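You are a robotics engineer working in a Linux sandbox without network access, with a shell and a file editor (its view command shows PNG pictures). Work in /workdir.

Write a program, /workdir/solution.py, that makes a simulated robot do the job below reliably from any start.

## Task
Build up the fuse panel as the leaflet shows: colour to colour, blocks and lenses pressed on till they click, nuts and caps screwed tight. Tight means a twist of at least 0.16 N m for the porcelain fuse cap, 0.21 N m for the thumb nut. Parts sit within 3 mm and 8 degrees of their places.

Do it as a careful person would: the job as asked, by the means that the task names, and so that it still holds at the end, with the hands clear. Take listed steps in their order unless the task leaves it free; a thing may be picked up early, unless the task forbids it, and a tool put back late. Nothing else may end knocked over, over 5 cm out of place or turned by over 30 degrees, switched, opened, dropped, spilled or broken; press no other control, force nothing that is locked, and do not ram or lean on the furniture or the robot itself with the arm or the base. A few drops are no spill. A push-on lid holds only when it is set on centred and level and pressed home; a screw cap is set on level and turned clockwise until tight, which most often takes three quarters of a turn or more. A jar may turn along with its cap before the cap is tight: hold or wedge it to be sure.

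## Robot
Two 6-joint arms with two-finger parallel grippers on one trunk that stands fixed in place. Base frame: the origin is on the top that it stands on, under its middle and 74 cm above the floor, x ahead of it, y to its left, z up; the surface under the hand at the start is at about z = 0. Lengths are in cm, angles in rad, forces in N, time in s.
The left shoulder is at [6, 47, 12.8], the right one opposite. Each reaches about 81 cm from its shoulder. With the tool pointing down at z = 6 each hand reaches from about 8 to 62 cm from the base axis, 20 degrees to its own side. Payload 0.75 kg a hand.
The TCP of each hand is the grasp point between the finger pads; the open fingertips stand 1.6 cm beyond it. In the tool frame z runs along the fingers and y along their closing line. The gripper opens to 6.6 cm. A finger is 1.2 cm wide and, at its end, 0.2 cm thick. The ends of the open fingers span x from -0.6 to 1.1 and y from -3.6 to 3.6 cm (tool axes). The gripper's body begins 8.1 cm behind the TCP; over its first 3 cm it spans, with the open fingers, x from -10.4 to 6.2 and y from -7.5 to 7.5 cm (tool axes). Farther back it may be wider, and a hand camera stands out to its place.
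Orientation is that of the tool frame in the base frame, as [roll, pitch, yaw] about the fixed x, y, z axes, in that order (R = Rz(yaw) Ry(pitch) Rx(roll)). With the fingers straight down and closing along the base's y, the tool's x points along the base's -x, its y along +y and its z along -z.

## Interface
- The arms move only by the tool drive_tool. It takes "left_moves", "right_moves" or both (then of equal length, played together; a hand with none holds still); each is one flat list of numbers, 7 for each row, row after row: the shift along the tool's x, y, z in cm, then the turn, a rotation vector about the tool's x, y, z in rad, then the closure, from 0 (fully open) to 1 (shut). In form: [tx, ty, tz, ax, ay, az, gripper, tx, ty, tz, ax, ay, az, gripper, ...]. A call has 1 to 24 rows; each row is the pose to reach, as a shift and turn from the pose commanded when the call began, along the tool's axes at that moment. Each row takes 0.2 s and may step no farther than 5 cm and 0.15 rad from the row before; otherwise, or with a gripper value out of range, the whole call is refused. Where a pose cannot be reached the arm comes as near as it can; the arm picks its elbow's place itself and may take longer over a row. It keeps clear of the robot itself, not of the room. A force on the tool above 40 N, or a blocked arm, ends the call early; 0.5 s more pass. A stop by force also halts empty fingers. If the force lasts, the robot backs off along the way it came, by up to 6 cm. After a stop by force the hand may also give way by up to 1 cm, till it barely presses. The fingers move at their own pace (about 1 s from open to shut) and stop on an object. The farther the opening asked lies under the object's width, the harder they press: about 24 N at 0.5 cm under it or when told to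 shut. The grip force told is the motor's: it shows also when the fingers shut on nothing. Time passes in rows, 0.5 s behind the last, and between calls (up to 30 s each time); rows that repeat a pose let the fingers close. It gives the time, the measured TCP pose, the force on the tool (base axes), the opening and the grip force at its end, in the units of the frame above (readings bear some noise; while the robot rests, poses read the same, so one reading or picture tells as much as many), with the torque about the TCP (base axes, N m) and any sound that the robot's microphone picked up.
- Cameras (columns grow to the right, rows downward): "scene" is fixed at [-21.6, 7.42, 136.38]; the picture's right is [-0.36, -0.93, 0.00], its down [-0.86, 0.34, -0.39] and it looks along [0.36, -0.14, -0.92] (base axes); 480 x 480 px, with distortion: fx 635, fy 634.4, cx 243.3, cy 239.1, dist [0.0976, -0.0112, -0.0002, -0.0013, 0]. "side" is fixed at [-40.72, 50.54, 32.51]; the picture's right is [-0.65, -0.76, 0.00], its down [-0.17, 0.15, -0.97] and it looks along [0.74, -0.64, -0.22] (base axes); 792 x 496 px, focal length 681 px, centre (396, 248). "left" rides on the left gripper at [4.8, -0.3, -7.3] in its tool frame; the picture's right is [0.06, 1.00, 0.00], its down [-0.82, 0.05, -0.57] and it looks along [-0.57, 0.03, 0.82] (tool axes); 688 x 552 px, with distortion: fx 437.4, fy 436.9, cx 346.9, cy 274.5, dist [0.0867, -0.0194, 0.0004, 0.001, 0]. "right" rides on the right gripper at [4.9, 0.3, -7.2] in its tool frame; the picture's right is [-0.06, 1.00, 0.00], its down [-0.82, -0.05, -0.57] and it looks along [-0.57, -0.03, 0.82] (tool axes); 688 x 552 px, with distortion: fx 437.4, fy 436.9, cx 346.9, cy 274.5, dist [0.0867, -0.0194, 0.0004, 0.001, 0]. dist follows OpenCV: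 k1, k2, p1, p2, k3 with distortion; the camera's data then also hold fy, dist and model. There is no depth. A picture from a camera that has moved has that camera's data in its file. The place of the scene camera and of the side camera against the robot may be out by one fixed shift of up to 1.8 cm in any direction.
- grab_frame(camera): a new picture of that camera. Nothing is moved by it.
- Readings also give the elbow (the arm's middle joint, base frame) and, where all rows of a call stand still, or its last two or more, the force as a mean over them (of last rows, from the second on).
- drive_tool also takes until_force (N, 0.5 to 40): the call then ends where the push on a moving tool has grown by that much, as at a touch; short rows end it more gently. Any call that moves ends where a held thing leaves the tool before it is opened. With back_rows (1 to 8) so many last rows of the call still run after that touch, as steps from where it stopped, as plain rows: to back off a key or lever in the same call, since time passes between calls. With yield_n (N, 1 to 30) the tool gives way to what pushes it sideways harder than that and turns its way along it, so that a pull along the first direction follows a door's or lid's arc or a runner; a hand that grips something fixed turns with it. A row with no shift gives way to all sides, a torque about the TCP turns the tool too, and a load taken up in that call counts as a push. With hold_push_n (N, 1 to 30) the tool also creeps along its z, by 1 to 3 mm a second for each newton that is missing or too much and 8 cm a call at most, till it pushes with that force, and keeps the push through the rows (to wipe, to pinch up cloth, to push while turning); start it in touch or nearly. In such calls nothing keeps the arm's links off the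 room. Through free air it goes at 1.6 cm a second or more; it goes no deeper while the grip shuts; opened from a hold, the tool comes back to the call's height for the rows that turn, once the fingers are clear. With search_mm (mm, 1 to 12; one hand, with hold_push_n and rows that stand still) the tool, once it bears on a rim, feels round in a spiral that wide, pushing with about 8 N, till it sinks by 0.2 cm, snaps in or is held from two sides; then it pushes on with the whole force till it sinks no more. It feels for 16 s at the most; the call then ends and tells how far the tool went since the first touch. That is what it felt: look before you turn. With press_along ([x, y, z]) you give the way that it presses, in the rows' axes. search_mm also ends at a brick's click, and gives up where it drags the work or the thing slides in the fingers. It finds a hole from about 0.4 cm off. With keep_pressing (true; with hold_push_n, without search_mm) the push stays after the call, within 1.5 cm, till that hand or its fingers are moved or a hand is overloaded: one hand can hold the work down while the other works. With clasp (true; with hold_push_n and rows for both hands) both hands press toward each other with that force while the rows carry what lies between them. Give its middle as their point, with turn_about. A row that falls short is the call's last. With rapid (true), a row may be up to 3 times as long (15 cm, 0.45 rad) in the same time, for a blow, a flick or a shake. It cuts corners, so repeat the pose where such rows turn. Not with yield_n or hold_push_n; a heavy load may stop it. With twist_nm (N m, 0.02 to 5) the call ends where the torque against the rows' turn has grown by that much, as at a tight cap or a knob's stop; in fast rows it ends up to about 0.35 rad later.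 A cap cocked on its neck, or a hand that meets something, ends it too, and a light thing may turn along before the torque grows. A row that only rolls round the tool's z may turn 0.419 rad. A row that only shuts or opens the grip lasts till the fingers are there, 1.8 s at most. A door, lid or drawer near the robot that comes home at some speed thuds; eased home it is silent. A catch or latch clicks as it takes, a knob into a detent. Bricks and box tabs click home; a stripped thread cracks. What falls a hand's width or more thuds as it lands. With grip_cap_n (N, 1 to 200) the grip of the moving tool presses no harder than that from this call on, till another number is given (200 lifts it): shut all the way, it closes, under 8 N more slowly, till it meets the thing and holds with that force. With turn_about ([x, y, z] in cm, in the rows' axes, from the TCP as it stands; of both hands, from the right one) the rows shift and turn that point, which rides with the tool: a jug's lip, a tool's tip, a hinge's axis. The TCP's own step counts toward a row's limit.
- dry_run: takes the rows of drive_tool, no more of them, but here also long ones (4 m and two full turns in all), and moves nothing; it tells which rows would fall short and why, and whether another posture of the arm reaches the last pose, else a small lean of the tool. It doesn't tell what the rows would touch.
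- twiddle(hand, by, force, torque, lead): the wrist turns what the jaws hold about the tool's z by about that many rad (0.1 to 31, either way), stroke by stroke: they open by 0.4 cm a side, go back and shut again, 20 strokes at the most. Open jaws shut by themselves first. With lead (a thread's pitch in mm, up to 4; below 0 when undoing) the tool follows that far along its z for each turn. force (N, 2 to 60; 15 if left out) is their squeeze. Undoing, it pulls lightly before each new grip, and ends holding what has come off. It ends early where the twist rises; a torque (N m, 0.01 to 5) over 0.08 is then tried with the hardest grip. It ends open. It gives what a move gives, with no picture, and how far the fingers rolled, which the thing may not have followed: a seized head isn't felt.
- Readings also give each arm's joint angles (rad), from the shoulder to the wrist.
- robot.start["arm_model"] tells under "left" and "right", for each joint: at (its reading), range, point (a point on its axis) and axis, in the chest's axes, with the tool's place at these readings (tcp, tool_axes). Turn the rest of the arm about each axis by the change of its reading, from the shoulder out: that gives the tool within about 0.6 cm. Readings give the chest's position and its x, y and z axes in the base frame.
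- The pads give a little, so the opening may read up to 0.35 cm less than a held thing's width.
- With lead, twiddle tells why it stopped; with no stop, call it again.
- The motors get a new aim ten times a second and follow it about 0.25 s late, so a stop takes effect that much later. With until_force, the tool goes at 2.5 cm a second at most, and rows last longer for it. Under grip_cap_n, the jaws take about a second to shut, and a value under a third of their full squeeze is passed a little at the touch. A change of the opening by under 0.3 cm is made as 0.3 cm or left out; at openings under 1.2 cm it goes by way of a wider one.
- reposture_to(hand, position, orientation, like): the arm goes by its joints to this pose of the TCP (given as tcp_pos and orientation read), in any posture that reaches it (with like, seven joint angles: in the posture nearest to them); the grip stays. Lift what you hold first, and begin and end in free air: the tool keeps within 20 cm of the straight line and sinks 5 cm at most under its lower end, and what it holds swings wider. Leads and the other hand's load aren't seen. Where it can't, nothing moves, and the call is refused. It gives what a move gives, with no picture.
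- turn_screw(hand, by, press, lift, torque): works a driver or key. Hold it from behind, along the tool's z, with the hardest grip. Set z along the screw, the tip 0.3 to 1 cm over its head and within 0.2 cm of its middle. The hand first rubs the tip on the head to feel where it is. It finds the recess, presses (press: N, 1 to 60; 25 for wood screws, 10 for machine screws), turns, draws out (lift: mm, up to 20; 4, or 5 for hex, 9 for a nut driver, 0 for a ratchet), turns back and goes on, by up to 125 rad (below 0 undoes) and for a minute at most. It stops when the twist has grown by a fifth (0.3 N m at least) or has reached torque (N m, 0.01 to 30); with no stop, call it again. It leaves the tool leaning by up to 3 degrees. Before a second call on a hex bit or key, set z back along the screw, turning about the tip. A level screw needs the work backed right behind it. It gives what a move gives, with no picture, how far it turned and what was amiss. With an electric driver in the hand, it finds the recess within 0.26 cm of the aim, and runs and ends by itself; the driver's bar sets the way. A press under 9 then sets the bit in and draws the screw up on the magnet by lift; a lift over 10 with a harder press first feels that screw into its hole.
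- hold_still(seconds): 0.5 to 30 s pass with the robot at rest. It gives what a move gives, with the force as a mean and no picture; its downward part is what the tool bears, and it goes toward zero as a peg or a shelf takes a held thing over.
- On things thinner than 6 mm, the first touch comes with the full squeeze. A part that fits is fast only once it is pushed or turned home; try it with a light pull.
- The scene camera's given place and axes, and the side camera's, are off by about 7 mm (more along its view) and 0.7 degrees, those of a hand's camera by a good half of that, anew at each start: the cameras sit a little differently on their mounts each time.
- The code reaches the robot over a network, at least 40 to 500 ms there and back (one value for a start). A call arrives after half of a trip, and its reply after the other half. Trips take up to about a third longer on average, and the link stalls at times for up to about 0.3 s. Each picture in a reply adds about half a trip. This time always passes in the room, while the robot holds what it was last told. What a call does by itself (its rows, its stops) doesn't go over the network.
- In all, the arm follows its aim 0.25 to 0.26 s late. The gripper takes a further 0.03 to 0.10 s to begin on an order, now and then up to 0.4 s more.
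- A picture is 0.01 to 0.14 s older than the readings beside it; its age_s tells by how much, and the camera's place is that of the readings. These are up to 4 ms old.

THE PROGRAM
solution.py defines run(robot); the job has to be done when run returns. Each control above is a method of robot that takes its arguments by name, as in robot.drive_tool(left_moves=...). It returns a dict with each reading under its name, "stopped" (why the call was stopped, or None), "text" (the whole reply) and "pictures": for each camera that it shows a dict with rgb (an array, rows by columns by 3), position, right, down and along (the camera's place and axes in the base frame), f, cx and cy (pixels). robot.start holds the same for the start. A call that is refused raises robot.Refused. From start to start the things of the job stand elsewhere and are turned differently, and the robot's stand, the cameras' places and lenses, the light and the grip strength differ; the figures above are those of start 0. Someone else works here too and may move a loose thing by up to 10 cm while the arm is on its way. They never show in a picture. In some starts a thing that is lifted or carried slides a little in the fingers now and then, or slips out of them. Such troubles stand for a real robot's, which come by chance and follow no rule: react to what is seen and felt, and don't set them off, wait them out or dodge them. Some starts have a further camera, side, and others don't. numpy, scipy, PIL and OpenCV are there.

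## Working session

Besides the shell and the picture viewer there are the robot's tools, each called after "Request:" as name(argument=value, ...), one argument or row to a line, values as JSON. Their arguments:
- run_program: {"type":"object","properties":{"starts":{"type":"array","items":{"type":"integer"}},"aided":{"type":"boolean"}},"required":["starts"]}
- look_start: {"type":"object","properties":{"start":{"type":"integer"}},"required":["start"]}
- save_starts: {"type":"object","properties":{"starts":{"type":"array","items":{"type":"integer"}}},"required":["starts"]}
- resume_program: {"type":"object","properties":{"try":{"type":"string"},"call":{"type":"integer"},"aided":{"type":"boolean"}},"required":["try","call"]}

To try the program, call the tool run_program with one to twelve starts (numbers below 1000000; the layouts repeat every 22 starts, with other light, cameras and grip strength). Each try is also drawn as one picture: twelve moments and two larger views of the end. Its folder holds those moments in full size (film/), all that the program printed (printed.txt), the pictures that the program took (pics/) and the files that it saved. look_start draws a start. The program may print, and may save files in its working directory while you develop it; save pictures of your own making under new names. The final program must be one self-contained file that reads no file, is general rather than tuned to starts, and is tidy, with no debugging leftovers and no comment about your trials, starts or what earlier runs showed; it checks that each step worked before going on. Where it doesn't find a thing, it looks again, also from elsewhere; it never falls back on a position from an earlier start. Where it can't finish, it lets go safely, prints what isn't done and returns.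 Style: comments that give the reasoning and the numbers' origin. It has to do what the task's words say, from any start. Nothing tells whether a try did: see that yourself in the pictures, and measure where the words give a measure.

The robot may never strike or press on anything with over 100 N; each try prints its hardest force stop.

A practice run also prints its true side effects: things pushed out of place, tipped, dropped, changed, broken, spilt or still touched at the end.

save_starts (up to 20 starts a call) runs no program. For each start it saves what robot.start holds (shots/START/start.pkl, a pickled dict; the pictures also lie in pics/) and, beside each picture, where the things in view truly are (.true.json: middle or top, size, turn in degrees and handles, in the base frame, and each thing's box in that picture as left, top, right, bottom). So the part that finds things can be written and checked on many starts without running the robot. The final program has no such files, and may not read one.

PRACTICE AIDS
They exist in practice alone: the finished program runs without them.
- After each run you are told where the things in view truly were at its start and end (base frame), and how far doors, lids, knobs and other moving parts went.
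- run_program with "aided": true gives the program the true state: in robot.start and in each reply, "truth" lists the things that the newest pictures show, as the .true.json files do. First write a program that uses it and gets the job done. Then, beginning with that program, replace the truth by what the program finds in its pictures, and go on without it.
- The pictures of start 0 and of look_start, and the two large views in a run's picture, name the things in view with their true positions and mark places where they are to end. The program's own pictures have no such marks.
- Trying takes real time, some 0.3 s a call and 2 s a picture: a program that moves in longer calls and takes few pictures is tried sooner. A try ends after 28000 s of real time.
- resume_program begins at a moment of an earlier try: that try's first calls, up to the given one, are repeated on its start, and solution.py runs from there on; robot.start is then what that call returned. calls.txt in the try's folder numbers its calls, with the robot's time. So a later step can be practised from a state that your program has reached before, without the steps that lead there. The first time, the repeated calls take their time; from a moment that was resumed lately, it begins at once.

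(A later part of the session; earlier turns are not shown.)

```bash
cd /workdir; cat src/s6_scene.py src/s7_motion.py
```

```text
# ------------------------------------------------------------------- scene
# What stands on the table is kept as a list of known things, and as a map of
# the places where the table was seen and where something else was.

CELL, CORNER, GRID = .25, np.array([-20., -75.]), (380, 560)
GRID_X, GRID_Y = np.mgrid[:GRID[0], :GRID[1]].astype(np.float32) * CELL + CORNER[:, None, None]
CLUTTER = 7.        # assumed height of anything unknown that is not the leaflet


def cells(points):
    index = np.clip((points[..., :2] - CORNER) / CELL + .5, 0, np.array(GRID) - 1).astype(int)
    return index[..., 0], index[..., 1]


def round_kernel(radius):
    return cv2.getStructuringElement(cv2.MORPH_ELLIPSE, (2 * round(radius / CELL) + 1,) * 2)


def morph(mask, operation, radius):
    return cv2.morphologyEx(mask.astype(np.uint8), operation, round_kernel(radius)) > 0


def robot_hulls():
    """The trunk's foot, its mast, which leans backward, and the arms' bases and shoulders."""
    hulls = [lathe([(5., 6.)]), lathe([(3.4, 11.)])]
    hulls += [lathe([(2.3, 15 + 2.2 * back)], -back) for back in range(0, 20, 2)]
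    for x, y, _ in SHOULDERS.values():
        hulls += [lathe([(radius, top)], x, y) for radius, top in ((10, 2), (7.5, 8.5), (5, 16))]
    return hulls


class Scene:
    def __init__(self):
        self.panel = None
        self.built = []         # parts in place, with poses in the panel's frame
        self.loose = []
        self.failed_grips = []  # tool poses at which a part could not be picked up
        # How many views showed each cell as table, as a known thing, as paper, as anything else.
        self.votes = np.zeros((4, *GRID), np.int16)

    def hulls(self, without=None):
        """The convex pieces of all known things, as points in the base frame."""
        things = [(part.model, part.pose) for part in self.loose if part is not without]
        things += [] if self.panel is None else [(panel_model(self.built), self.panel)]
        return [apply(T, shape.points) for model, T in things for shape in model]

    def covered(self, view, least_score):
        """The pixels that the panel and the well-matched parts account for."""
        mask = np.zeros(view.size[::-1], bool)
        for part in self.loose:
            if part.score > least_score or part.kind == 'cover':
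                mask |= silhouette(view, part.points)
        if self.panel is not None:
            points = np.concatenate([shape.points for shape in panel_model(self.built)])
            mask |= silhouette(view, apply(self.panel, points))
        return mask

    def overlapping(self, part):
        return [other for other in self.loose
                if cv2.intersectConvexConvex(part.footprint, other.footprint)[0] > .2]

    def add(self, part, overruling=False):
        """Take a part into the list, unless a better reading of the same thing is there."""
        rivals = self.overlapping(part)
        if part.kind != 'cover' and any(rival.kind == 'cover' for rival in rivals):
            return
        best = part if overruling else max([part] + rivals, key=lambda rival: rival.trust)
        if best.kind == 'block':
            best = with_screws(best, sum(rival.screws * (rival.pose[:3, 2] @ best.pose[:3, 2])
                                         for rival in [part] + rivals))
        self.loose = [other for other in self.loose if other not in rivals] + [best]

    def look_for_cover(self, view):
        found = find_plate(view, part_model('cover', 'grey'), PLATE, ON_TABLE)
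        if found is not None:
            cover = Part('cover', 'grey', found.pose, found.quality,
                         norm(found.pose[:3, 3] - view.camera[:3, 3]))
            covers = [part for part in self.loose if part.kind == 'cover']
            self.loose = [part for part in self.loose if part not in covers]
            self.loose.append(max([cover] + covers, key=lambda part: part.trust))

    def look_for_parts(self, view):
        self.loose = [part for part in self.loose if not vanished(view, part)]
        for colour in SEEDS:
            # A block is read again and again, since few views show its screws.
            covered = self.covered(view, .75)
            for block in self.loose:
                if block.kind == 'block' and block.screws < 2:
                    covered &= ~silhouette(view, block.points)
            for middle in patches(view, colour, 3. if colour == 'white' else .4):
                if not covered[int(middle[1]), int(middle[0])] and on_open_table(view, middle):
                    part = identify(view, colour, middle)
                    if part is not None and part.score > .55:
                        self.add(part)

    def chart(self, view):
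        """Enter what the view shows on the table into the map."""
        known = cv2.dilate(self.covered(view, .6).astype(np.uint8), np.ones((15, 15), np.uint8))
        table = cv2.erode(view.shows('table').astype(np.uint8), np.ones((3, 3), np.uint8))
        kinds = np.select([view.hidden, table > 0, known > 0, view.shows('white')], [0, 1, 2, 3], 4)
        seen = apply(inv(view.camera), np.stack([GRID_X, GRID_Y, 0 * GRID_X], -1))
        uv = view.pixels(seen).astype(np.float32)
        kinds = cv2.remap(kinds.astype(np.uint8), uv[..., 0], uv[..., 1], cv2.INTER_NEAREST)
        kinds[(seen[..., 2] < 5) | (norm(seen, axis=2) > 62)] = 0
        self.votes += kinds == np.arange(1, 5)[:, None, None]

    def observe(self, view):
        self.look_for_parts(view)
        self.chart(view)

    def unknown_heights(self):
        table, known, paper, other = self.votes
        unseen = self.votes.sum(0) == 0
        free = morph(table > 0, cv2.MORPH_OPEN, .5) | (known > paper + other)
        doubt = morph(~free, cv2.MORPH_OPEN, .5)
        # The leaflet stands at the far side, 26 cm high, and leans back by about 20 degrees.
        leaflet = doubt & (GRID_X > 42) & ((paper > other) | unseen & (GRID_X > 45))
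        leaflet = morph(morph(leaflet, cv2.MORPH_CLOSE, 3), cv2.MORPH_OPEN, 2.5) & doubt
        slope = np.minimum(np.cumsum(leaflet, axis=0) * CELL * 3, 27)
        return np.maximum(slope, CLUTTER * doubt).astype(np.float32)

    def known_heights(self, without=None):
        heights = np.zeros(GRID, np.float32)
        for points in sorted(self.hulls(without) + robot_hulls(), key=lambda p: p[:, 2].max()):
            corners = np.round((points[:, 1::-1] - CORNER[::-1]) / CELL * 16).astype(np.int32)
            cv2.fillConvexPoly(heights, cv2.convexHull(corners), points[:, 2].max(), shift=4)
        return heights


# ------------------------------------------------------------------ motion
# The arm is a cloud of points that has to stay above a map of heights. So
# the way straight up from a free pose is always free.

PAD, TIP = .37, 1.6         # the middle of the fingertips' edge, in the tool's x and z


def lattice(x, y, z, step):
    ticks = [np.linspace(low, high, int((high - low) / step) + 2) for low, high in (x, y, z)]
    return np.stack(np.meshgrid(*ticks), -1).reshape(-1, 3)


@lru_cache(maxsize=None)
def hand_points(opening):
    """Points of the fingers, and of the rest of the hand, in the tool's frame."""
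    fingers = [[x, side * (opening / 2 + out * (.13 + .46 * back)), TIP - back]
               for back in (0, .6, 1.3, 2.1, 3, 4, 5) for side in (-1, 1) for out in (0, 1)
               for x in np.linspace(-.13 - .36 * back, .87 + .2 * back, 3)]
    half = opening / 2 + 4.3
    body = [lattice((-3, 2.6), (-half, half), (-8, -4.2), 2.4),     # the fingers' carriages
            lattice((-3.2, 3.2), (-7.7, 7.7), (-11, -8), 3.1),      # their rail
            lattice((3, 6.4), (-1.6, 1.6), (-10, -6.8), 3.5),       # the camera
            lattice((-10.4, -3), (-2.5, 2.5), (-14, -9.3), 2.6),    # a bracket opposite
            lattice((-3.5, 3.5), (-3.5, 3.5), (-23, -13), 3.6)]     # the wrist
    return np.array(fingers), np.concatenate(body)


def arm_points(arm, q, opening):
    """The same in the base frame, with the forearm's underside."""
    elbow, wrist, _, tool = links(arm.shoulder, q)
    fingers, body = hand_points(round(opening, 1))
    forearm = np.linspace(wrist, elbow, 7)[:, None] + [[3, 0, -3], [-3, 0, -3], [0, 3, -3], [0, -3, -3]]
    return apply(tool, fingers), np.r_[apply(tool, body), forearm.reshape(-1, 3)]


def sunk(points, heights):
    """How far the points reach into the heights; below 0 if they are clear."""
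    return (heights[cells(points)] - points[:, 2]).max()


def attitude(heading, tilt=0., lean=0.):
    """A tool's rotation. Tilt swings the fingers toward the heading and lowers the camera."""
    return rot_z(heading) @ rot_y(-tilt) @ rot_x(lean) @ DOWN


def outward(arm, point):
    """The level direction from the arm's shoulder to a point."""
    way = (point - arm.shoulder) * [1, 1, 0]
    return way / norm(way)


def bearing(arm, point):
    return np.arctan2(*outward(arm, point)[1::-1])


class Terrain:
    """The heights of all things, widened by several margins."""

    def __init__(self, scene, without=None):
        known, unknown = scene.known_heights(without), scene.unknown_heights()
        self.known = known
        self.close = cv2.dilate(known, round_kernel(.25))
        self.near = cv2.dilate(known, round_kernel(.75))
        self.unknown = cv2.dilate(unknown, round_kernel(.5))
        self.wide = cv2.dilate(np.maximum(known, unknown), round_kernel(1.5))
        free = (np.maximum(known, unknown) == 0).astype(np.uint8)
        self.room = cv2.distanceTransform(free, cv2.DIST_L2, 5) * CELL

    def blocked(self, arm, T, opening):
        """Whether a pose is out of reach, or well inside a known thing."""
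        q = arm.solve(T)
        return q is None or sunk(np.concatenate(arm_points(arm, q, opening)), self.known) > .3

    def cost(self, arm, T, opening):
        """How awkward a pose is: under 1 is good, infinite is out of reach or in a known thing."""
        q = arm.solve(T)
        if q is None or arm.leeway(q).min() < .05:      # some is kept for corrections
            return np.inf
        fingers, body = arm_points(arm, q, opening)
        if sunk(fingers, self.close) > -.1 or sunk(body, self.near) > -.6:
            return np.inf
        return ((np.maximum(1 - arm.leeway(q) / .4, 0) ** 2).sum() * 2.5
                + min(max(sunk(fingers, self.near), 0), 1.5)
                + min(max(sunk(body, self.wide) + 1.5, 0), 4) * .5
                + max(sunk(np.r_[fingers, body], self.unknown), 0) * 2)

    def free_roll(self, arm, T):
        """The widest range of the last joint through which the hand can turn at this pose."""
        q = inverse(arm.shoulder, T)
        angles = np.linspace(JOINT_LOW[5] + .15, JOINT_HIGH[5] - .15, 58) + arm.offset[5]
        bodies = [arm_points(arm, np.r_[q[:5], angle], 5.)[1] for angle in angles]
        free = [max(sunk(body, self.near) + .6, sunk(body, self.unknown)) < 0 for body in bodies]
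        runs = [[angle for angle, _ in run] for ok, run in groupby(zip(angles, free), lambda a: a[1])
                if ok]
        widest = max(runs, key=len, default=arm.posture[5] + np.array([-.5, .5]))
        return widest[0], widest[-1]

    def danger(self, arm, path, load):
        """How much of a joint path passes within 1.5 cm of something, or lower than a cap is tall.

        A part may have been moved to any place that was seen free.
        """
        total = 0.
        for q in path:
            points = np.concatenate([*arm_points(arm, q, arm.width),
                                     apply(forward(arm.shoulder, q), load)])
            total += np.clip(max(sunk(points, self.wide) + 1.5, 6.3 - points[:, 2].min()), 0, 4)
        return total

    def route(self, arm, goal, load=np.zeros((0, 3))):
        """A joint path up, across and down to the goal that keeps clear, or most nearly so."""
        def ascent(q, height):
            path, T = [q], forward(arm.shoulder, q)
            # Where the arm cannot rise straight, it draws toward the middle of its reach.
            way = outward(arm, T[:3, 3]) * np.sign(35 - norm((T[:3, 3] - arm.shoulder)[:2]))
            while T[2, 3] < height - .01:
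                rise = min(1.5, height - T[2, 3]) * Z
                steps = (shift(*rise + aside * way) @ T for aside in (0, .5, 1, 2))
                T = next((step for step in steps if arm.solve(step) is not None), None)
                if T is None:
                    break
                path.append(arm.solve(T))
            return path

        def between(a, b):
            return list(np.linspace(a, b, int(2 * arm.strides([a, (a + b) / 2, b]).sum()) + 2)[1:])

        if arm.solve(goal) is None:
            raise Trouble(f'the {arm.hand} arm cannot reach that far')
        options = []
        for detour, height in product(range(5), (0, 8, 10.5, 13, 16, 20, 25)):
            up, down = ascent(arm.posture, height), ascent(arm.solve(goal), height)
            stops = [up[-1], down[-1]]
            if detour:
                middle = forward(arm.shoulder, np.mean(stops, axis=0))
                inward = -outward(arm, middle[:3, 3])
                aside = (8 * inward, 8 * X, 16 * inward, 15 * X)[detour - 1]
                stops.insert(1, arm.solve(shift(*aside) @ middle))
                if stops[1] is None:
                    continue
            across = [q for a, b in zip(stops, stops[1:]) for q in between(a, b)]
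            danger = self.danger(arm, [up[-1]] + across, load)
            options.append((danger + .02 * len(options), up[1:] + across + down[-2::-1]))
            if danger == 0:
                break
        return min(options, key=lambda option: option[0])[1]

    def viewpoint(self, arm, aim, distance, heading, tilt=0., lean=0.):
        """A roomy tool pose, near the attitude wished for, from which the camera faces aim."""
        options = sorted(product(np.arange(-3, 3.1, .25), (0, .25, .5), (.42, .6, .8), (0, 5, 10)),
                         key=lambda o: abs(o[0]) + 3 * o[1] + 3 * o[2] + .15 * o[3])
        for turn, more_tilt, angle, farther in options:
            # The fingers hide what lies more than 0.8 rad from their direction.
            R = attitude(heading + turn, tilt + more_tilt, lean)
            sight = R @ [-np.sin(angle), 0, np.cos(angle)]
            T = pose(R, aim - (distance + farther) * sight - R @ arm.mount[:3, 3])
            if (self.cost(arm, T, FULL_WIDTH) < 1.2 and norm((T[:3, 3] - arm.shoulder)[:2]) > 20
                    and sunk(np.concatenate(arm_points(arm, arm.solve(T), FULL_WIDTH)),
                             self.wide) < -2):
                return T
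        return None


# ---------------------------------------------------------------- planning
# A part is built in by the right hand, from straight above. One that lies on
# its side, or beyond that hand's reach, is first set down again: picked with
# the hand tilted one way and set down with it tilted the other way, it makes
# a quarter turn.

# The fingertips' height above a part's underside while it is built in: low
# enough for a firm hold, high enough to clear the panel when the part is home.
BUILD_GRIPS = {'block': 1., 'ring': 1.15, 'cartridge': 3., 'nut': .4, 'lens': .6, 'cap': 3.6,
               'cover': .6}
HEADINGS = np.radians(np.arange(0, 360, 15))
QUARTER = np.pi / 2
REGRIP_COST = 4.

# tool: the pose that holds the part. held: the part's pose in the tool's frame.
# span: its width between the fingers. back: how far short the hand stops to look at it.
Grip = namedtuple('Grip', 'arm tool held span opening back')
# target: the part as it is to be set down, or None if it can be built in.
Move = namedtuple('Move', 'cost grip target')


def grip_at(arm, part, tool):
    points = apply(inv(tool), part.points)
    span = KINDS['cover'].width if part.kind == 'cover' else np.ptp(points[:, 1])
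    back = (part.points[:, 2].max() - apply(tool, TIP * Z)[2] + 1.5) / -tool[2, 2]
    return Grip(arm, tool, inv(tool) @ part.pose, span, min(span + 1.8, FULL_WIDTH),
                np.clip(back, 4, 6.5))


def closing_headings(part):
    """The tool's headings at which the fingers meet two opposite sides of the part."""
    level = [axis for axis in part.pose[:3, :3].T if abs(axis[2]) < .5]
    if part.kind != 'block':
        if abs(part.pose[2, 2]) > .9:
            return HEADINGS
        level = [part.pose[:3, 2], np.cross(Z, part.pose[:3, 2])]
    return [np.arctan2(axis[1], axis[0]) + flip for axis in level for flip in (0, np.pi)]


class Planner:
    def __init__(self, scene, arms, part):
        self.left, self.right = arms['left'], arms['right']
        self.terrain = Terrain(scene, without=part)
        self.panel, self.failed_grips = scene.panel, scene.failed_grips

    def grip_cost(self, grip):
        cost = self.terrain.cost(grip.arm, grip.tool, grip.opening)
        for step in (shift(z=-grip.back), shift(z=-grip.back / 2)):
            if cost < np.inf:
                cost = max(cost, self.terrain.cost(grip.arm, grip.tool @ step, grip.opening))
        liftable = cost < np.inf and grip.arm.solve(shift(z=5) @ grip.tool) is not None
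        failures = sum(norm(difference(grip.tool, tool) * [1, 1, 1, 6, 6, 6]) < 2.5
                       for tool in self.failed_grips)
        return cost + 2 * failures if liftable else np.inf

    def to_build(self, part):
        """The best grip for building the part in from where it is."""
        if not part.upright or norm((part.waist - self.right.shoulder)[:2]) > 60:
            return None
        point = apply(part.pose, [0, RIB_Y * (part.kind == 'cover'), BUILD_GRIPS[part.kind]])
        headings = HEADINGS
        if part.kind in ('block', 'cover'):
            headings = yaw_of(part.pose) + QUARTER * (part.kind == 'block') + np.array([0, np.pi])
        moves = []
        for heading in headings:
            R = attitude(heading)
            grip = grip_at(self.right, part, pose(R, point - R @ [PAD, 0, TIP]))
            cost = self.grip_cost(grip) + .1 * abs(wrap(heading - bearing(self.right, point)))
            if part.kind == 'cover':
                on_panel = self.panel @ shift(z=SPACER_TOP + 4) @ inv(grip.held)
                cost += self.terrain.cost(self.right, on_panel, 1.)
            moves.append(Move(cost, grip, None))
        return cheapest(moves)

    def picks(self, part):
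        """Ways to pick the part for setting it down again: (cost, grip, turn), the best first."""
        best = {}
        for arm, heading, turn in product((self.left, self.right), closing_headings(part),
                                          (0, QUARTER, -QUARTER)):
            turning = rot(-turn * attitude(heading)[:, 1])
            if turn and (turning @ part.pose[:3, 2])[2] < part.pose[2, 2] + .5:
                continue
            waists = [part.waist[2], part.resting(turning @ part.pose[:3, :3], 0, 0).waist[2]]
            tilts = -np.sign(turn) * np.radians([35, 40, 45, 50, 55]) if turn else \
                np.radians([0, 20, -20, 35, -35])
            for tilt in tilts:
                # The fingertips' lower corner stays 0.3 cm above the table at both ends.
                both = np.array([tilt, tilt + turn])
                depth = np.clip(((waists - .5 * abs(np.sin(both)) - .3) / np.cos(both)).min(), .22, 1)
                R = attitude(heading, tilt)
                tool = pose(R, part.waist - R @ [PAD, 0, TIP - depth])
                if arm.solve(tool) is None:
                    continue
                grip = grip_at(arm, part, tool)
                cost = (self.grip_cost(grip) + (0 if turn else 1.5 * abs(tilt))
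                        + 2 * max(grip.span - 4.8, 0))
                key = arm.hand, turn, tilt, round(grip.span)
                if cost < best.get(key, (np.inf,))[0]:
                    best[key] = cost, grip, turn
        return sorted(best.values(), key=lambda pick: pick[0])

    def spots(self, part, arm, last):
        """Free places that the arm reaches, as (cost, x, y), the best first."""
        x, y, room = GRID_X[::10, ::10], GRID_Y[::10, ::10], self.terrain.room[::10, ::10]
        own, right = (np.hypot(x - a.shoulder[0], y - a.shoulder[1]) for a in (arm, self.right))
        cost = (.25 * np.maximum(8 - room, 0) + .015 * np.hypot(x - part.waist[0], y - part.waist[1])
                + .1 * np.maximum(own - 52, 0) + .1 * np.maximum(26 - own, 0)
                + (.12 if last else .03) * np.maximum(right - 50, 0))
        good = (room > KINDS[part.kind].height / 2 + 2) & (own < 67) & (own > 18) & (x > 2)
        if last:
            good &= right < 57
        return sorted(zip(cost[good], x[good], y[good]))[:45]

    def set_downs(self, part, grip, turn, last):
        """Ways to set the picked part down, as (cost, the part as it then stands)."""
        turned = part.resting(rot(-turn * grip.tool[:3, 1]) @ part.pose[:3, :3], 0, 0)
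        for spot_cost, x, y in self.spots(part, grip.arm, last):
            options = []
            for heading in HEADINGS[::2]:
                target = pose(rot_z(heading), (x, y, 0)) @ turned.pose
                cost = self.grip_cost(grip._replace(tool=target @ inv(grip.held)))
                if cost < 8:
                    options.append((spot_cost + cost, replace(part, pose=target)))
            options.sort(key=lambda option: option[0])
            yield from options[:1 if turned.upright and part.kind != 'block' else 3]

    def search(self, part, regrips):
        """The first move of a good plan with so many set-downs, with the whole plan's cost."""
        if regrips == 0:
            return self.to_build(part)
        picks = [(cost, grip, turn) for cost, grip, turn in self.picks(part)
                 if regrips > 1 or (rot(-turn * grip.tool[:3, 1]) @ part.pose[:3, 2])[2] > .9]
        best = None
        for pick_cost, grip, turn in picks[:8]:
            if best is not None and best.cost < pick_cost + 2:
                break
            options = islice(self.set_downs(part, grip, turn, regrips == 1), 8)
            for cost, target in sorted(options, key=lambda option: option[0])[:4 // regrips]:
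                rest = self.search(target, regrips - 1)
                if rest is not None:
                    best = cheapest([best, Move(pick_cost + cost + rest.cost, grip, target)])
        return best

    def plan(self, part):
        best = None
        for regrips in range(1 if part.kind == 'cover' else 4):
            if best is not None and best.cost < REGRIP_COST * regrips + 2:
                break
            move = self.search(part, regrips)
            best = cheapest([best, move and move._replace(cost=move.cost + REGRIP_COST * regrips)])
        return best


def cheapest(moves):
    return min((move for move in moves if move is not None and move.cost < np.inf),
               key=lambda move: move.cost, default=None)
```

```bash
cd /workdir; cat src/s8_handling.py
```

```text
# ---------------------------------------------------------------- handling

# Where each arm looks to see its share of the table.
SURVEY = {'right': [(46, -48), (26, -52), (26, -34), (47, -30), (46, -12), (27, -16), (10, -31),
                    (9, -14), (16, 1), (33, 3)],
          'left': [(52, 24), (52, 6), (36, -6), (36, 10), (36, 26), (20, 24), (20, 8), (18, -8),
                   (6, 14), (6, 28)]}
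# The pads fix a held part's y and its turns about x and z; the rest may slide.
IN_HAND = (.15, .03, .15, .012, .04, .015)
SURE = .68      # true parts score more from close by, other things less

# What a hand holds: the part as it stood, the grip, and the part in the tool's frame.
Load = namedtuple('Load', 'part grip held')


def in_air(model, foot=-99.):
    """A part's shapes as they show from close by, with nothing hidden above the height foot."""
    brass = all(shape.colour.endswith(('brass', 'black')) for shape in model)
    return [shape._replace(foot=foot, colour='polished' if brass else shape.colour)
            for shape in model]


def in_hand(view, held, behind='table'):
    """The held part with its pose in the tool's frame fitted to the view."""
    model, drawing = in_air(held.model), dict(camera=view.arm.mount, behind=behind)
    stayed = fit(view, model, held.pose, IN_HAND, (20, 10, 4), spacing=4, **drawing)
    # It slides downward, if at all: that is along the fingers unless the hand is tilted.
    aside = .15 if view.tool[2, 2] < -.98 else .8
    start = scan(view, model, held.pose, np.array([aside, 0, 1.3, 0, .3, 0]), **drawing)
    slid = fit(view, model, held.pose, (aside, .03, .8, .012, .3, .015), (10, 6, 4), start=start,
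               spacing=4, **drawing)
    found = slid if slid.quality > stayed.quality + .08 else stayed
    return replace(held, pose=found.pose, score=found.quality)


def screened(view, held):
    """The pixels that the fingers and the held part hide; the cover's holes can be seen through."""
    labels = paint(view, held.model, inv(view.arm.mount) @ held.pose)[0]
    solid = [not (s.layer == 1 and s.colour in ('any', 'table')) for s in held.model] + [False]
    return view.hidden | (cv2.dilate(np.uint8(solid)[labels], np.ones((11, 11), np.uint8)) > 0)


class Handler:
    """Finds things on the table, and picks them up and sets them down."""

    def __init__(self, robot):
        self.robot = robot
        self.arms = {hand: Arm(robot, hand) for hand in ('right', 'left')}
        self.scene = Scene()
        self.random = np.random.default_rng(0)
        self.load = None

    def park(self, arm):
        side = np.sign(arm.shoulder[1])
        rest = pose(attitude(-.3 * side), (30, 42 * side, 26))
        if norm(arm.tool[:3, 3] - rest[:3, 3]) > 6:
            arm.follow(Terrain(self.scene).route(arm, rest))

    def travel(self, arm, goal):
        """Take the arm to a pose, with the other one out of its way."""
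        for other in self.arms.values():
            if other is not arm:
                self.park(other)
        terrain = Terrain(self.scene)
        if self.load is None:
            arm.follow(terrain.route(arm, goal))
        else:
            arm.follow(terrain.route(arm, goal, self.load.held.points[::4]), speed=.65)
        if norm(difference(arm.tool, goal) * [1, 1, 1, 15, 15, 15]) > 2:
            raise Trouble(f'the {arm.hand} hand did not get where it was sent')

    def look_at(self, arm, aim, distance, turn=0., tilt=0., lean=0.):
        """A view of a point, or None if there is no roomy pose for it."""
        aim = np.r_[aim, 0.][:3]
        T = Terrain(self.scene).viewpoint(arm, aim, distance, bearing(arm, aim) + turn, tilt, lean)
        if T is None:
            return None
        self.travel(arm, T)
        return arm.look()

    def sweep(self, arm, turn):
        views = [self.look_at(arm, aim, 34, turn * (-1) ** i)
                 for i, aim in enumerate(SURVEY[arm.hand])]
        return [view for view in views if view is not None]

    def sight_panel(self, arm, panel):
        """Look at the panel from a dozen postures, which tell the joints' errors apart."""
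        model, views = bare_panel(), []
        nearest, spread = (19, .42) if arm.hand == 'right' else (24, .3)
        for k in range(24):
            aim = panel[:3, 3] + [*self.random.uniform(-3, 3, 2), 2]
            view = self.look_at(arm, aim, nearest + self.random.uniform(0, 9),
                                (k % 12 - 5.5) * spread, *self.random.uniform(-.4, .4, 2))
            if view is None:
                continue
            views.append(view)
            found = find_plate(view, model, 2.5, ROUGHLY) or fit(
                view, model, panel, ROUGHLY,
                start=scan(view, model, panel, np.array([3.5, 3.5, 0, 0, 0, .12])))
            if found.quality > .62 and found.count > 100:
                arm.note_panel(view, found)
            if k >= 11 and len(arm.sightings) >= 10:
                break
        if len(arm.sightings) < 4:
            raise Trouble(f'the {arm.hand} camera does not see the panel well')
        return views

    def survey(self):
        """Calibrate both arms on the panel, and find all that stands on the table."""
        views, panel = [], None
        for arm in self.arms.values():
            own = []
            for turn in (.5, -.9):
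                own += self.sweep(arm, turn)
                arm.gain = white_balance(own)
                for view in own:
                    view.refresh()
                if panel is None:
                    fits = filter(None, (find_plate(view, bare_panel(), 2.5, ROUGHLY) for view in own))
                    best = max(fits, key=lambda found: found.quality * found.count, default=None)
                    panel = best and level(best.pose)
                if panel is not None:
                    break
            else:
                raise Trouble('the panel is nowhere to be seen')
            own += self.sight_panel(arm, panel)
            arm.fingers = max((arm.find_fingers(some) for some in (own, own[:10], own[10:])),
                              key=lambda found: found.quality)
            panel = calibrate([a for a in self.arms.values() if a.fingers], panel)
            views += own
        self.scene.panel = panel
        for view in views:
            view.refresh()
            self.scene.look_for_cover(view)
        for view in views * 2:      # the second round drops what later views disprove
            self.scene.look_for_parts(view)
        for view in views:
            self.scene.chart(view)

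    def candidates(self, kind, colour, least_score=SURE):
        return [part for part in self.scene.loose
                if (part.kind, part.colour) == (kind, colour) and part.score > least_score]

    def search(self, kind, colour, places):
        """Look at places on the table until one more part of this sort is known."""
        known = len(self.candidates(kind, colour))
        for place in places:
            arms = sorted(self.arms.values(), key=lambda arm: norm(arm.shoulder[:2] - place[:2]))
            views = (self.look_at(arm, place[:2], 26, self.random.uniform(-1, 1)) for arm in arms)
            view = next(filter(None, views), None)
            if view is not None:
                if kind == 'cover':
                    self.scene.look_for_cover(view)
                self.scene.observe(view)
            if len(self.candidates(kind, colour)) > known:
                return

    def search_round(self, part, place):
        """Look for a part that has gone from a place: it may have rolled, or have been moved."""
        self.search(part.kind, part.colour, [place[:2]] + list(lathe([(10, 0)], *place[:2], sides=5)))

    def choose(self, kind, colour):
        """The part of this sort that is easiest to get at, and the next move for it."""
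        for _ in range(3):
            plans = [(part, Planner(self.scene, self.arms, part).plan(part))
                     for part in self.candidates(kind, colour)]
            plans = [plan for plan in plans if plan[1] is not None]
            if plans:
                return min(plans, key=lambda plan: plan[1].cost)
            doubtful = [part.waist for part in self.candidates(kind, colour, 0.)]
            self.search(kind, colour, doubtful + list(np.array(sum(SURVEY.values(), []))))
        raise Trouble(f'no {colour} {kind} is to be had')

    def inspect(self, arm, part):
        """Read the part afresh from close by; None if it is not there."""
        view = arm.look()
        if part.kind == 'cover':
            found = fit(view, part.model, level(part.pose), ON_TABLE)
            readings = [replace(part, pose=found.pose, score=found.quality, distance=15.)]
        else:
            readings = [measure(view, part, (24, 10, 4))]
            if readings[0].score < .85:
                readings += [identify(view, part.colour, middle)
                             for middle in patches(view, part.colour)
                             if norm(view.ground(middle, part.waist[2]) - part.waist) < 3]
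        best = max(filter(None, readings), key=lambda reading: reading.trust)
        if best.score > .6:
            self.scene.add(best, overruling=True)
        self.scene.loose = [other for other in self.scene.loose if other is not part]
        self.scene.observe(view)
        alike = set(self.scene.overlapping(best)) & set(self.candidates(part.kind, part.colour))
        return next(iter(alike), None)

    def refit(self, view, behind='table'):
        """Measure where the load now sits in the fingers."""
        self.load = self.load._replace(held=in_hand(view, self.load.held, behind))
        return self.load.held

    def look_ahead(self, part, move, checked):
        """Look at one thing that a move relies on and that is not yet checked; False if there is none.

        Things may have been moved to where a tilted hand's body comes low, or
        to where the part is to be set down.
        """
        arm, wishes = move.grip.arm, []
        if part.kind == 'block' and part.screws < 1.5:
            across = np.arctan2(*part.pose[1::-1, 2]) - bearing(arm, part.waist)
            wishes.append((part.waist, 22, wrap(2 * across) / 2, .3))
        tools = [move.grip.tool] * int(move.grip.tool[2, 2] > -.97)
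        tools += [move.target.pose @ inv(move.grip.held)] if move.target else []
        for tool in tools:
            points = np.concatenate(arm_points(arm, arm.solve(tool), move.grip.opening))
            low = points[points[:, 2] < 6.5] * [1, 1, 0]
            wishes.append(((low.min(0) + low.max(0)) / 2, 30))
        for aim, distance, *attitudes in wishes:
            if all(norm(aim - other) > 5 or distance != far for other, far in checked):
                checked.append((aim, distance))
                view = self.look_at(arm, aim, distance, *attitudes)
                if view is not None:
                    self.scene.observe(view)
                return True
        return False

    def approach(self, arm, tool):
        """Bring the open fingers round a part, stopping at anything in their way."""
        for goal, speed in ((tool @ shift(z=-1.2), .5), (tool, .25)):
            if not arm.slide(goal, speed, until_force=14) and norm((arm.tool - tool)[:3, 3]) > .6:
                raise Trouble(f'something is in the way of the {arm.hand} hand')
        arm.settle(tool, TIP * Z, .12, 2)

    def pick(self, part, grip):
        """Pick the part up; False if things are not as planned."""
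        arm = grip.arm
        arm.opening = grip.opening
        self.travel(arm, grip.tool @ shift(z=-grip.back))
        known = len(self.candidates(part.kind, part.colour))
        seen = self.inspect(arm, part)
        self.scene.failed_grips.append(grip.tool)       # until it has worked
        if len(self.candidates(part.kind, part.colour)) < known:
            self.search_round(part, part.waist)
            return False
        change = seen and motion_between(part, seen)
        if change is None or norm(seen.waist - part.waist) > 1.2:
            return False
        tool = change @ grip.tool
        if Terrain(self.scene, without=seen).blocked(arm, tool, grip.opening):
            return False
        self.approach(arm, tool)
        if not self.grasp(replace(seen, pose=change @ part.pose), grip._replace(tool=tool)):
            self.inspect(arm, seen)
            return False
        self.scene.loose.remove(seen)
        self.scene.failed_grips.pop()
        arm.slide(shift(z=3.5) @ tool)
        self.refit(arm.look())
        return True

    def grasp(self, part, grip):
        """Shut the fingers on the part; if the width is not its own, let go and draw back."""
        arm = grip.arm
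        arm.set_opening(0)
        if abs(arm.width + .1 - grip.span) > .4:        # the pads give by about 0.1 cm
            arm.set_opening(grip.opening)
            arm.slide(grip.tool @ shift(z=-grip.back))
            return False
        held = replace(part, pose=grip.held.copy())
        held.pose[[0, 2], 3] = (inv(arm.tool) @ part.pose)[[0, 2], 3]
        self.load = Load(part, grip, held)
        return True

    def put_down(self, target):
        grip = self.load.grip
        arm, planned = grip.arm, target.pose @ inv(grip.held)
        self.travel(arm, shift(z=3) @ planned)
        held = self.refit(arm.look())
        tool = target.pose @ inv(held.pose)
        if arm.solve(tool) is None:
            tool = planned
        if arm.slide(shift(z=.8) @ tool, until_force=14):
            arm.slide(shift(z=-.15) @ tool, .2, until_force=7)
        waist = apply(arm.tool, held.waist)
        standing = target.resting(target.pose[:3, :3], *waist[:2])
        arm.set_opening(grip.opening)
        self.load = None
        self.scene.loose.append(standing)
        arm.slide(planned @ shift(z=-grip.back), .4)
        if self.inspect(arm, standing) is None:
            self.search_round(standing, waist)

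    def fetch(self, kind, colour):
        """Get a part of this sort into the right hand, held as it is built in."""
        checked = []
        for _ in range(8):
            part, move = self.choose(kind, colour)
            while self.look_ahead(part, move, checked):
                part, move = self.choose(kind, colour)
            if self.pick(part, move.grip):
                if move.target is None:
                    return
                self.put_down(move.target)
        raise Trouble(f'the {colour} {kind} could not be picked up')

    def empty_hands(self):
        """After a mishap: put back what is still held, or look for what has been lost."""
        if self.load is None:
            return
        part, grip, _ = self.load
        arm = grip.arm
        arm.drive([np.eye(4)])
        if arm.width > grip.span - .6:
            self.put_down(part)
        else:
            self.load = None
            self.search_round(part, arm.tool[:3, 3])


def motion_between(part, seen):
    """The shift and turn on the table from one reading of a part to another, if they are alike."""
    turn = 0.
    if angle_between(part.pose[:3, 2], seen.pose[:3, 2]) > .3:
        return None
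    if part.kind in ('block', 'cover') or abs(part.pose[2, 2]) < .9:
        axis = 2 if abs(part.pose[2, 2]) < .9 else 0
        turn = np.arctan2(*seen.pose[1::-1, axis]) - np.arctan2(*part.pose[1::-1, axis])
        turn = wrap(2 * turn) / 2
    return pose(rot_z(turn), seen.waist) @ shift(*-part.waist) if abs(turn) < .3 else None
```

```bash
cd /workdir; cat src/s9_building.py
```

```text
# ---------------------------------------------------------------- building

Job = namedtuple('Job', 'kind colour place')
JOBS = ([Job('block', colour, place) for colour, place in CLIPS.items()]
        + [Job(kind, colour, place) for kind in ('ring', 'cartridge')
           for colour, place in SOCKETS.items()]
        + [Job('cover', 'grey', (0., 0.))]
        + [Job('nut', 'brass', place) for place in STUDS]
        + [Job('lens', 'orange', place) for place in LAMPS]
        + [Job('cap', 'white', place) for place in SOCKETS.values()])

# Heights of a part's underside above the table. entry: where it strikes if it
# is off its place. rest: how far it goes in under a light push. home: where it
# ends. floor: what lies below this cannot be seen then.
Seat = namedtuple('Seat', 'entry rest home floor')
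SEATS = {'block': Seat(2.1, 1.6, 1.5, 2.2), 'ring': Seat(4., 3.1, 3.1, 4.1),
         'cartridge': Seat(4.9, 4.1, 3.5, 5.), 'cover': Seat(5.96, 4., 4., 4.),
         'nut': Seat(5.96, 5.1, 4.35, 4.4), 'lens': Seat(5.49, 4.65, 4.5, 4.6),
         'cap': Seat(4.5, 3.97, 3.05, 4.5)}
CLICKING = ('block', 'lens')
HOVER = 9.3     # a held part's underside clears the cartridges and the caps
# tips: the fingertips' height while they turn it. angle: how far it turns from
# the thread's start until it is tight. twist: the twist that the task asks for.
Thread = namedtuple('Thread', 'tips angle twist')
THREADS = {'nut': Thread(4.8, 38., .21), 'cap': Thread(7.1, 18.8, .16)}
WRIST_FRICTION = .08        # N m; it shows in the wrist's reading
PADS = np.array([.32, 0, TIP])      # where the pads hold a knurl by the whole of its flats
NEARLY = (.3, .3, .2, .004, .004, .02)      # spread of the panel's pose as the hand sees it
TRIES = 7


def clearance(kind):
    """The opening that frees a part in the panel. A block has a socket right beside it."""
    return KINDS[kind].width + (.8 if kind == 'block' else 1.4)


def at_home(job):
    return Part(job.kind, job.colour, shift(*job.place, SEATS[job.kind].home))


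def sits_well(job, part):
    """Whether a part, as measured, is within the task's 3 mm and 8 degrees of its place."""
    step = difference(part.pose, at_home(job).pose)
    return norm(step[:2]) < .3 and step[2] < .3 and norm(step[3:5]) < .11


def seen_in_place(view, panel, job):
    """The part as the view shows it in its place, in the panel's frame."""
    part, seat = at_home(job), SEATS[job.kind]
    model, guess = in_air(part.model, seat.floor - seat.home), panel @ part.pose
    lean = .15 if job.kind == 'cartridge' else .03      # only a cartridge has room to lean
    drawing = dict(behind='any', spacing=4)
    spread = (.12, .12, .4, lean, lean, .02)
    raised = shift(z=.5) @ guess
    other = scan(view, model, raised, np.array([0, 0, .6, 2 * lean, 2 * lean, 0]), behind='any')
    home = fit(view, model, guess, spread, (10, 6, 4), **drawing)
    off = fit(view, model, guess, spread, (10, 6, 4), start=other, **drawing)
    found = off if off.quality > home.quality + .05 else home
    return replace(part, pose=inv(panel) @ found.pose, score=found.quality)


class Builder(Handler):
    """Builds the parts into the panel with the right hand."""

    def __init__(self, robot):
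        super().__init__(robot)
        self.arm = self.arms['right']

    def holding_at(self, job, height, turn):
        """The tool's pose that holds the load upright over its place."""
        return self.scene.panel @ pose(rot_z(turn), (*job.place, height)) @ inv(self.load.held.pose)

    def load_place(self):
        """The middle of the load's underside, in the panel's frame."""
        return (inv(self.scene.panel) @ self.arm.tool @ self.load.held.pose)[:3, 3]

    def awkwardness(self, terrain, T, opening):
        """The cost of a pose over the panel; it is less if the camera faces the panel's middle."""
        in_view = -T[:3, 0] @ (self.scene.panel[:3, 3] - T[:3, 3])
        return terrain.cost(self.arm, T, opening) - .05 * in_view

    def best_turn(self, job):
        """The load's turn on the panel that leaves the arm most room."""
        terrain, arm, seat = Terrain(self.scene), self.arm, SEATS[job.kind]
        first, last = JOINT_LOW[5], JOINT_HIGH[5]
        if job.kind in THREADS:
            first, last = terrain.free_roll(arm, self.holding_at(job, seat.home, 0))

        def cost(turn):
            low = arm.solve(self.holding_at(job, seat.home, turn))
            if low is None:
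                return np.inf
            wished = first + 1 if job.kind in THREADS else 0
            return (self.awkwardness(terrain, self.holding_at(job, HOVER, turn), arm.width)
                    + .3 * abs(low[5] - wished) + 5 * (not first < low[5] < last))

        return min({'cover': [0], 'block': [0, np.pi]}.get(job.kind, HEADINGS), key=cost)

    def locate_panel(self, view, hidden=None):
        """Refine the panel's pose as this posture sees it, so that the arm's errors cancel."""
        found = fit(view, panel_model(self.scene.built), level(self.scene.panel), NEARLY, (16, 8, 4),
                    hidden=hidden, spacing=4)
        if found.quality > .55:
            self.scene.panel = found.pose
        return found.quality > .55

    def take_aim(self):
        """Measure the load and the panel in one picture."""
        view = self.arm.look()
        held = self.refit(view, 'any')
        if angle_between(held.pose[:3, 2], -Z) > .3:
            raise Trouble(f'the {held} has turned in the fingers')
        if not self.locate_panel(view, screened(view, held)):
            raise Trouble('the panel is not where it was')

    def has_entered(self, job):
        seat, place = SEATS[job.kind], self.load_place()
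        return norm(place[:2] - job.place) < .6 and place[2] < (seat.entry + seat.rest) / 2

    def insert(self, job):
        """Lower the load into its place as far as it goes under a light push."""
        arm, seat, turn = self.arm, SEATS[job.kind], self.best_turn(job)
        self.travel(arm, self.holding_at(job, HOVER, turn))
        for _ in range(3):
            self.take_aim()
            arm.heard = ''
            above = self.holding_at(job, seat.entry + .3, turn)
            if arm.slide(above, .3, until_force=12):
                arm.settle(above, self.load.held.pose[:3, 3], .05)
                arm.slide(self.holding_at(job, seat.rest - .2, turn), .2, until_force=8)
            if not self.has_entered(job) and self.load_place()[2] < seat.entry + .5:
                if arm.press(9, search_mm=4):
                    # The search leaves the command aside; a stop by force puts it back on the hand.
                    arm.drive([shift(z=.3)], until_force=1)
            if self.has_entered(job) or 'snap' in arm.heard:
                return
            arm.slide(shift(z=HOVER - self.load_place()[2]) @ arm.tool, .3)
        raise Trouble(f'the {self.load.held} does not go into its place')

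    def press_home(self, job):
        """Press the load home, no harder than it takes; whether it has got there.

        Under a push the soft arm bends aside, by up to 0.6 mm for each newton,
        so it is steered back at each step.
        """
        arm, start = self.arm, self.arm.tool
        heights, steered = [self.load_place()[2]] * 2, np.zeros(3)

        def is_home():
            if job.kind in CLICKING:
                return 'snap' in arm.heard
            return heights[-1] < SEATS[job.kind].home + .2 and heights[-2] - heights[-1] < .1

        for force in range(10, 32, 3):
            if is_home():
                break
            aside = np.clip(apply(start, PADS) - apply(arm.tool, PADS), -.4, .4) * [1, 1, 0]
            arm.press(force, 1.2, aside)
            steered += aside
            heights.append(self.load_place()[2])
        arm.press(1.5, 1., -steered)
        if job.kind == 'cartridge':     # it stays leaning as it is let go
            arm.settle(shift(z=arm.tool[2, 3] - start[2, 3]) @ start, PADS, .08, 3)
        return is_home()

    def let_go(self, kind):
        self.load = None
        self.arm.set_opening(clearance(kind))

    def turn_hand(self, start, roll, speed, **options):
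        """From the pose start, turn the hand about the pads' middle till its last joint is at roll."""
        arm, axis = self.arm, shift(*apply(start, PADS))
        angle = roll - inverse(arm.shoulder, start)[5]
        poses = [axis @ pose(rot_z(-part)) @ inv(axis) @ start
                 for part in np.linspace(0, angle, int(10 * abs(angle)) + 2)]
        path = [arm.solve(T) for T in poses]
        if any(q is None for q in path):
            raise Trouble('the wrist cannot turn there')
        return arm.follow(path, speed, **options) and poses[-1]

    def regrip(self, job, roll):
        """Let go of a nut or cap, turn the open hand back, and shut the fingers on it again."""
        arm = self.arm
        with suppress(Slipped):
            arm.press(1.5)      # takes off the push, so that the arm does not jump
        self.let_go(job.kind)
        R = attitude(yaw_of(arm.tool @ pose(DOWN)))
        tips = apply(self.scene.panel, [*job.place, THREADS[job.kind].tips])
        arm.settle(self.turn_hand(pose(R, tips - R @ PADS), roll, .95), PADS, .08, 3)
        arm.set_opening(0)
        if abs(arm.width + .15 - KINDS[job.kind].width) > .3:
            raise Trouble(f'the {job.kind} is not on its thread')

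    def tighten(self, job, margin):
        """Turn on in small steps; whether the twist has come up to margin times what is asked."""
        arm, twists = self.arm, [0.]
        wanted = margin * THREADS[job.kind].twist + WRIST_FRICTION
        for _ in range(36):
            # A cap gains 0.5 N m in a whole step; a nut's thread and the pads yield far more.
            angle = .008 if job.kind == 'cap' and twists[-1] > .15 else .025
            arm.drive([shift(*PADS) @ pose(rot_z(angle)) @ shift(*-PADS)] * 2)
            twists.append(arm.twist)
            # Once the knurl is squeezed out to the pads' edge, a sideways push passes for twist.
            aside = apply(inv(self.scene.panel) @ arm.tool, PADS)[:2] - job.place
            if norm(aside) > .42 or arm.width < KINDS[job.kind].width - .32:
                return False
            if min(twists[-2:]) > wanted - .03 and np.mean(twists[-2:]) > wanted:
                return True
        return False

    def screw(self, job, again):
        """Run the nut or cap in the fingers down its thread, stroke by stroke, and tighten it."""
        arm, thread = self.arm, THREADS[job.kind]
        first, last = Terrain(self.scene).free_roll(arm, arm.tool)
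        if again and self.load_place()[2] > SEATS[job.kind].home + .3:
            with suppress(Slipped):     # in case it sits cocked
                self.turn_hand(arm.tool, first, .5, hold_push_n=3)
        turned, margin = 0., 1.5
        while turned < thread.angle + 25:
            begin = arm.posture[5]
            # A stop takes effect late, so the hand goes slowly where the thread may end.
            gently = again or turned + last - begin > thread.angle - 2
            # The report of a slip also comes when the pads ride over the knurl's corners.
            with suppress(Slipped):
                if self.turn_hand(arm.tool, last, .3 if gently else .85, hold_push_n=3,
                                  twist_nm=.12) is False:
                    if arm.posture[5] > last - 1:
                        turned += arm.posture[5] - begin
                        self.regrip(job, max(first, last - 1.5))
                        begin = arm.posture[5]
                    # A weak grip may not pass on the whole margin.
                    margin = max(margin - .05, 1.2)
                    if self.tighten(job, margin):
                        return True
            turned += max(arm.posture[5] - begin, 1)
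            self.regrip(job, first)
        raise Trouble(f'the {job.kind} does not get tight')

    def fasten(self, job, again=False):
        """Make the load fast in its place and leave it there; whether it felt right."""
        try:
            return self.screw(job, again) if job.kind in THREADS else self.press_home(job) or again
        finally:
            self.leave(job)

    def leave(self, job):
        """Open the fingers before anything else, lest they lift the panel, and draw back."""
        self.let_go(job.kind)
        self.scene.built[JOBS.index(job):] = [at_home(job)]
        self.arm.slide(shift(z=4.5) @ self.arm.tool, .3)

    def install(self, job):
        try:
            self.insert(job)
        except Trouble:
            if self.has_entered(job):
                self.leave(job)
            raise
        return self.fasten(job)

    def poses_over(self, job, height, opening, axis=Z):
        """Poses with the fingertips at a height over a place, the best first.

        If the part's axis leans, the fingers are to close the way that it leans.
        """
        terrain, panel = Terrain(self.scene), self.scene.panel
        point = apply(panel, np.r_[job.place, height] + [0, RIB_Y * (job.kind == 'cover'), 0])
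        headings = HEADINGS
        if job.kind in ('block', 'cover'):
            headings = yaw_of(panel) + QUARTER * (job.kind == 'block') + np.array([0, np.pi])
        options = []
        for R in map(attitude, headings):
            T = pose(R, point - R @ PADS)
            if self.arm.solve(T) is not None:
                cost = self.awkwardness(terrain, shift(z=max(HOVER + 1 - height, 0)) @ T, opening)
                options.append((cost + 10 * abs(R[:, 0] @ axis)
                                + .2 * abs(self.arm.solve(T)[5] - self.arm.posture[5]), T))
        return [T for cost, T in sorted(options, key=lambda option: option[0]) if cost < np.inf]

    def find_seated(self, job):
        """The part as it sits in its place, from up to three sides; None if it is not there."""
        index, home = JOBS.index(job), at_home(job)
        self.scene.built[index:] = [home]
        poses, readings = self.poses_over(job, home.points[:, 2].max() + 2.5, clearance(job.kind)), []
        while poses and len(readings) < 3:
            self.travel(self.arm, poses[0])
            view = self.arm.look()
            self.locate_panel(view)
            readings.append(seen_in_place(view, self.scene.panel, job))
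            if readings[-1].score > .48 and sits_well(job, readings[-1]):
                return readings[-1]
            poses = [T for T in poses if angle_between(T[:3, 0], poses[0][:3, 0]) > 1]
        best = max(readings, key=lambda part: part.score, default=None)
        if best is not None and best.score > .4 and norm(best.pose[:2, 3] - job.place) < .5:
            return best
        del self.scene.built[index:]
        return None

    def take_again(self, job, part):
        """Take hold of a part that is in its place, but is not home or leans."""
        arm, panel, height = self.arm, self.scene.panel, part.pose[2, 3]
        axis = (panel @ part.pose)[:3, 2]
        arm.opening = min(clearance(job.kind) + 8 * norm(axis[:2]), FULL_WIDTH)
        poses = self.poses_over(job, height + BUILD_GRIPS[job.kind], arm.opening, axis)
        if not poses:
            raise Trouble(f'there is no room to take the {part} again')
        upright = replace(part, pose=panel @ shift(*job.place, height))
        grip = grip_at(arm, upright, poses[0])._replace(opening=arm.opening)
        self.travel(arm, grip.tool @ shift(z=-grip.back))
        self.approach(arm, grip.tool)
        if not self.grasp(upright, grip):
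            raise Trouble(f'the {part} is not in its place')

    def find_panel(self):
        """Look for the panel anew, in case it has been moved."""
        model = panel_model(self.scene.built)
        for turn in (0, 1, -1, 2, -2):
            view = self.look_at(self.arm, self.scene.panel[:3, 3], 30, turn)
            covered = any(part.kind == 'cover' for part in self.scene.built)
            found = view and (find_plate(view, model, 4.3 if covered else 2.5, ON_TABLE)
                              or fit(view, model, level(self.scene.panel), ON_TABLE))
            if found and found.quality > .6:
                self.scene.panel = level(found.pose)
                return
        raise Trouble('the panel is nowhere to be seen')

    def find_stray(self, colour):
        """A part of this colour that lies on the panel, placed by sight lines from several sides."""
        lines = []
        for turn in (0, 1.3, -1.3, 2.6):
            view = self.look_at(self.arm, self.scene.panel[:3, 3] + 3 * Z, 27, turn)
            middle = view and self.scene.stray_patch(view, colour)
            if middle is not None:
                way = view.ground(middle, 0) - view.camera[:3, 3]
                lines.append((view, middle, np.eye(3) - np.outer(way, way) / (way @ way)))
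        for some in (*combinations(lines, 3), *combinations(lines, 2)):
            across = np.concatenate([plane for _, _, plane in some])
            eyes = np.concatenate([plane @ view.camera[:3, 3] for view, _, plane in some])
            point = np.linalg.lstsq(across, eyes, rcond=None)[0]
            if abs(across @ point - eyes).max() < .6 and 1.8 < point[2] < 8:
                # It is read as if the table lay just under it.
                view, middle, _ = some[0]
                floor = shift(z=max(point[2] - 1.5, BOARD[2]))
                view.camera = inv(floor) @ view.camera
                part = identify(view, colour, middle)
                return part and replace(part, pose=floor @ part.pose)
        return None

    def salvage(self, job):
        """If a small part has fallen on the panel, take it back to the table."""
        part = None if job.kind in ('cap', 'cover') else self.find_stray(job.colour)
        if part is None:
            return
        arm, planner, moves = self.arm, Planner(self.scene, self.arms, None), []
        for heading, depth in product(closing_headings(part), (.6, .2, -.2)):
            R = attitude(heading)
            grip = grip_at(arm, part, pose(R, part.waist - R @ [PAD, 0, TIP - depth]))
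            moves.append(Move(planner.grip_cost(grip) - depth + .2 * grip.span, grip, None))
        move = cheapest(moves)
        target = move and next(planner.set_downs(part, move.grip, 0, False), None)
        if target is None:
            raise Trouble(f'the {part} lies on the panel, out of reach')
        grip = move.grip
        self.scene.failed_grips.append(grip.tool)
        arm.opening = grip.opening
        self.travel(arm, grip.tool @ shift(z=-grip.back))
        arm.slide(grip.tool, .3, until_force=10)
        if not self.grasp(part, grip, tolerance=1.):
            raise Trouble(f'the {part} could not be taken off the panel')
        self.load = self.load._replace(part=target[1])
        if not arm.slide(shift(z=4.5) @ arm.tool, .3, until_force=12):
            self.let_go(job.kind)
            raise Trouble(f'the {part} is stuck on the panel')
        self.put_down(target[1])

    def build(self, job):
        """Build one part in, and see that it sits well. After a mishap, go on from what is seen."""
        fast = False
        for attempt in range(TRIES):
            try:
                part = None
                if attempt:
                    lost = self.empty_hands()
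                    self.find_panel()
                    part = self.find_seated(job)
                    if part is None and (lost or not self.candidates(job.kind, job.colour)
                                         or attempt > 1):
                        self.salvage(job)
                if part is None or not (fast and sits_well(job, part)):
                    fast = False
                    if part is None:
                        self.fetch(job.kind, job.colour)
                        fast = self.install(job)
                    else:
                        self.take_again(job, part)
                        fast = self.fasten(job, again=True)
                    part = self.find_seated(job)
                if not (part and fast and sits_well(job, part)):
                    raise Trouble(f'the {job.colour} {job.kind} is not home in its place')
                return
            except Trouble:
                if attempt == TRIES - 1:
                    raise
```

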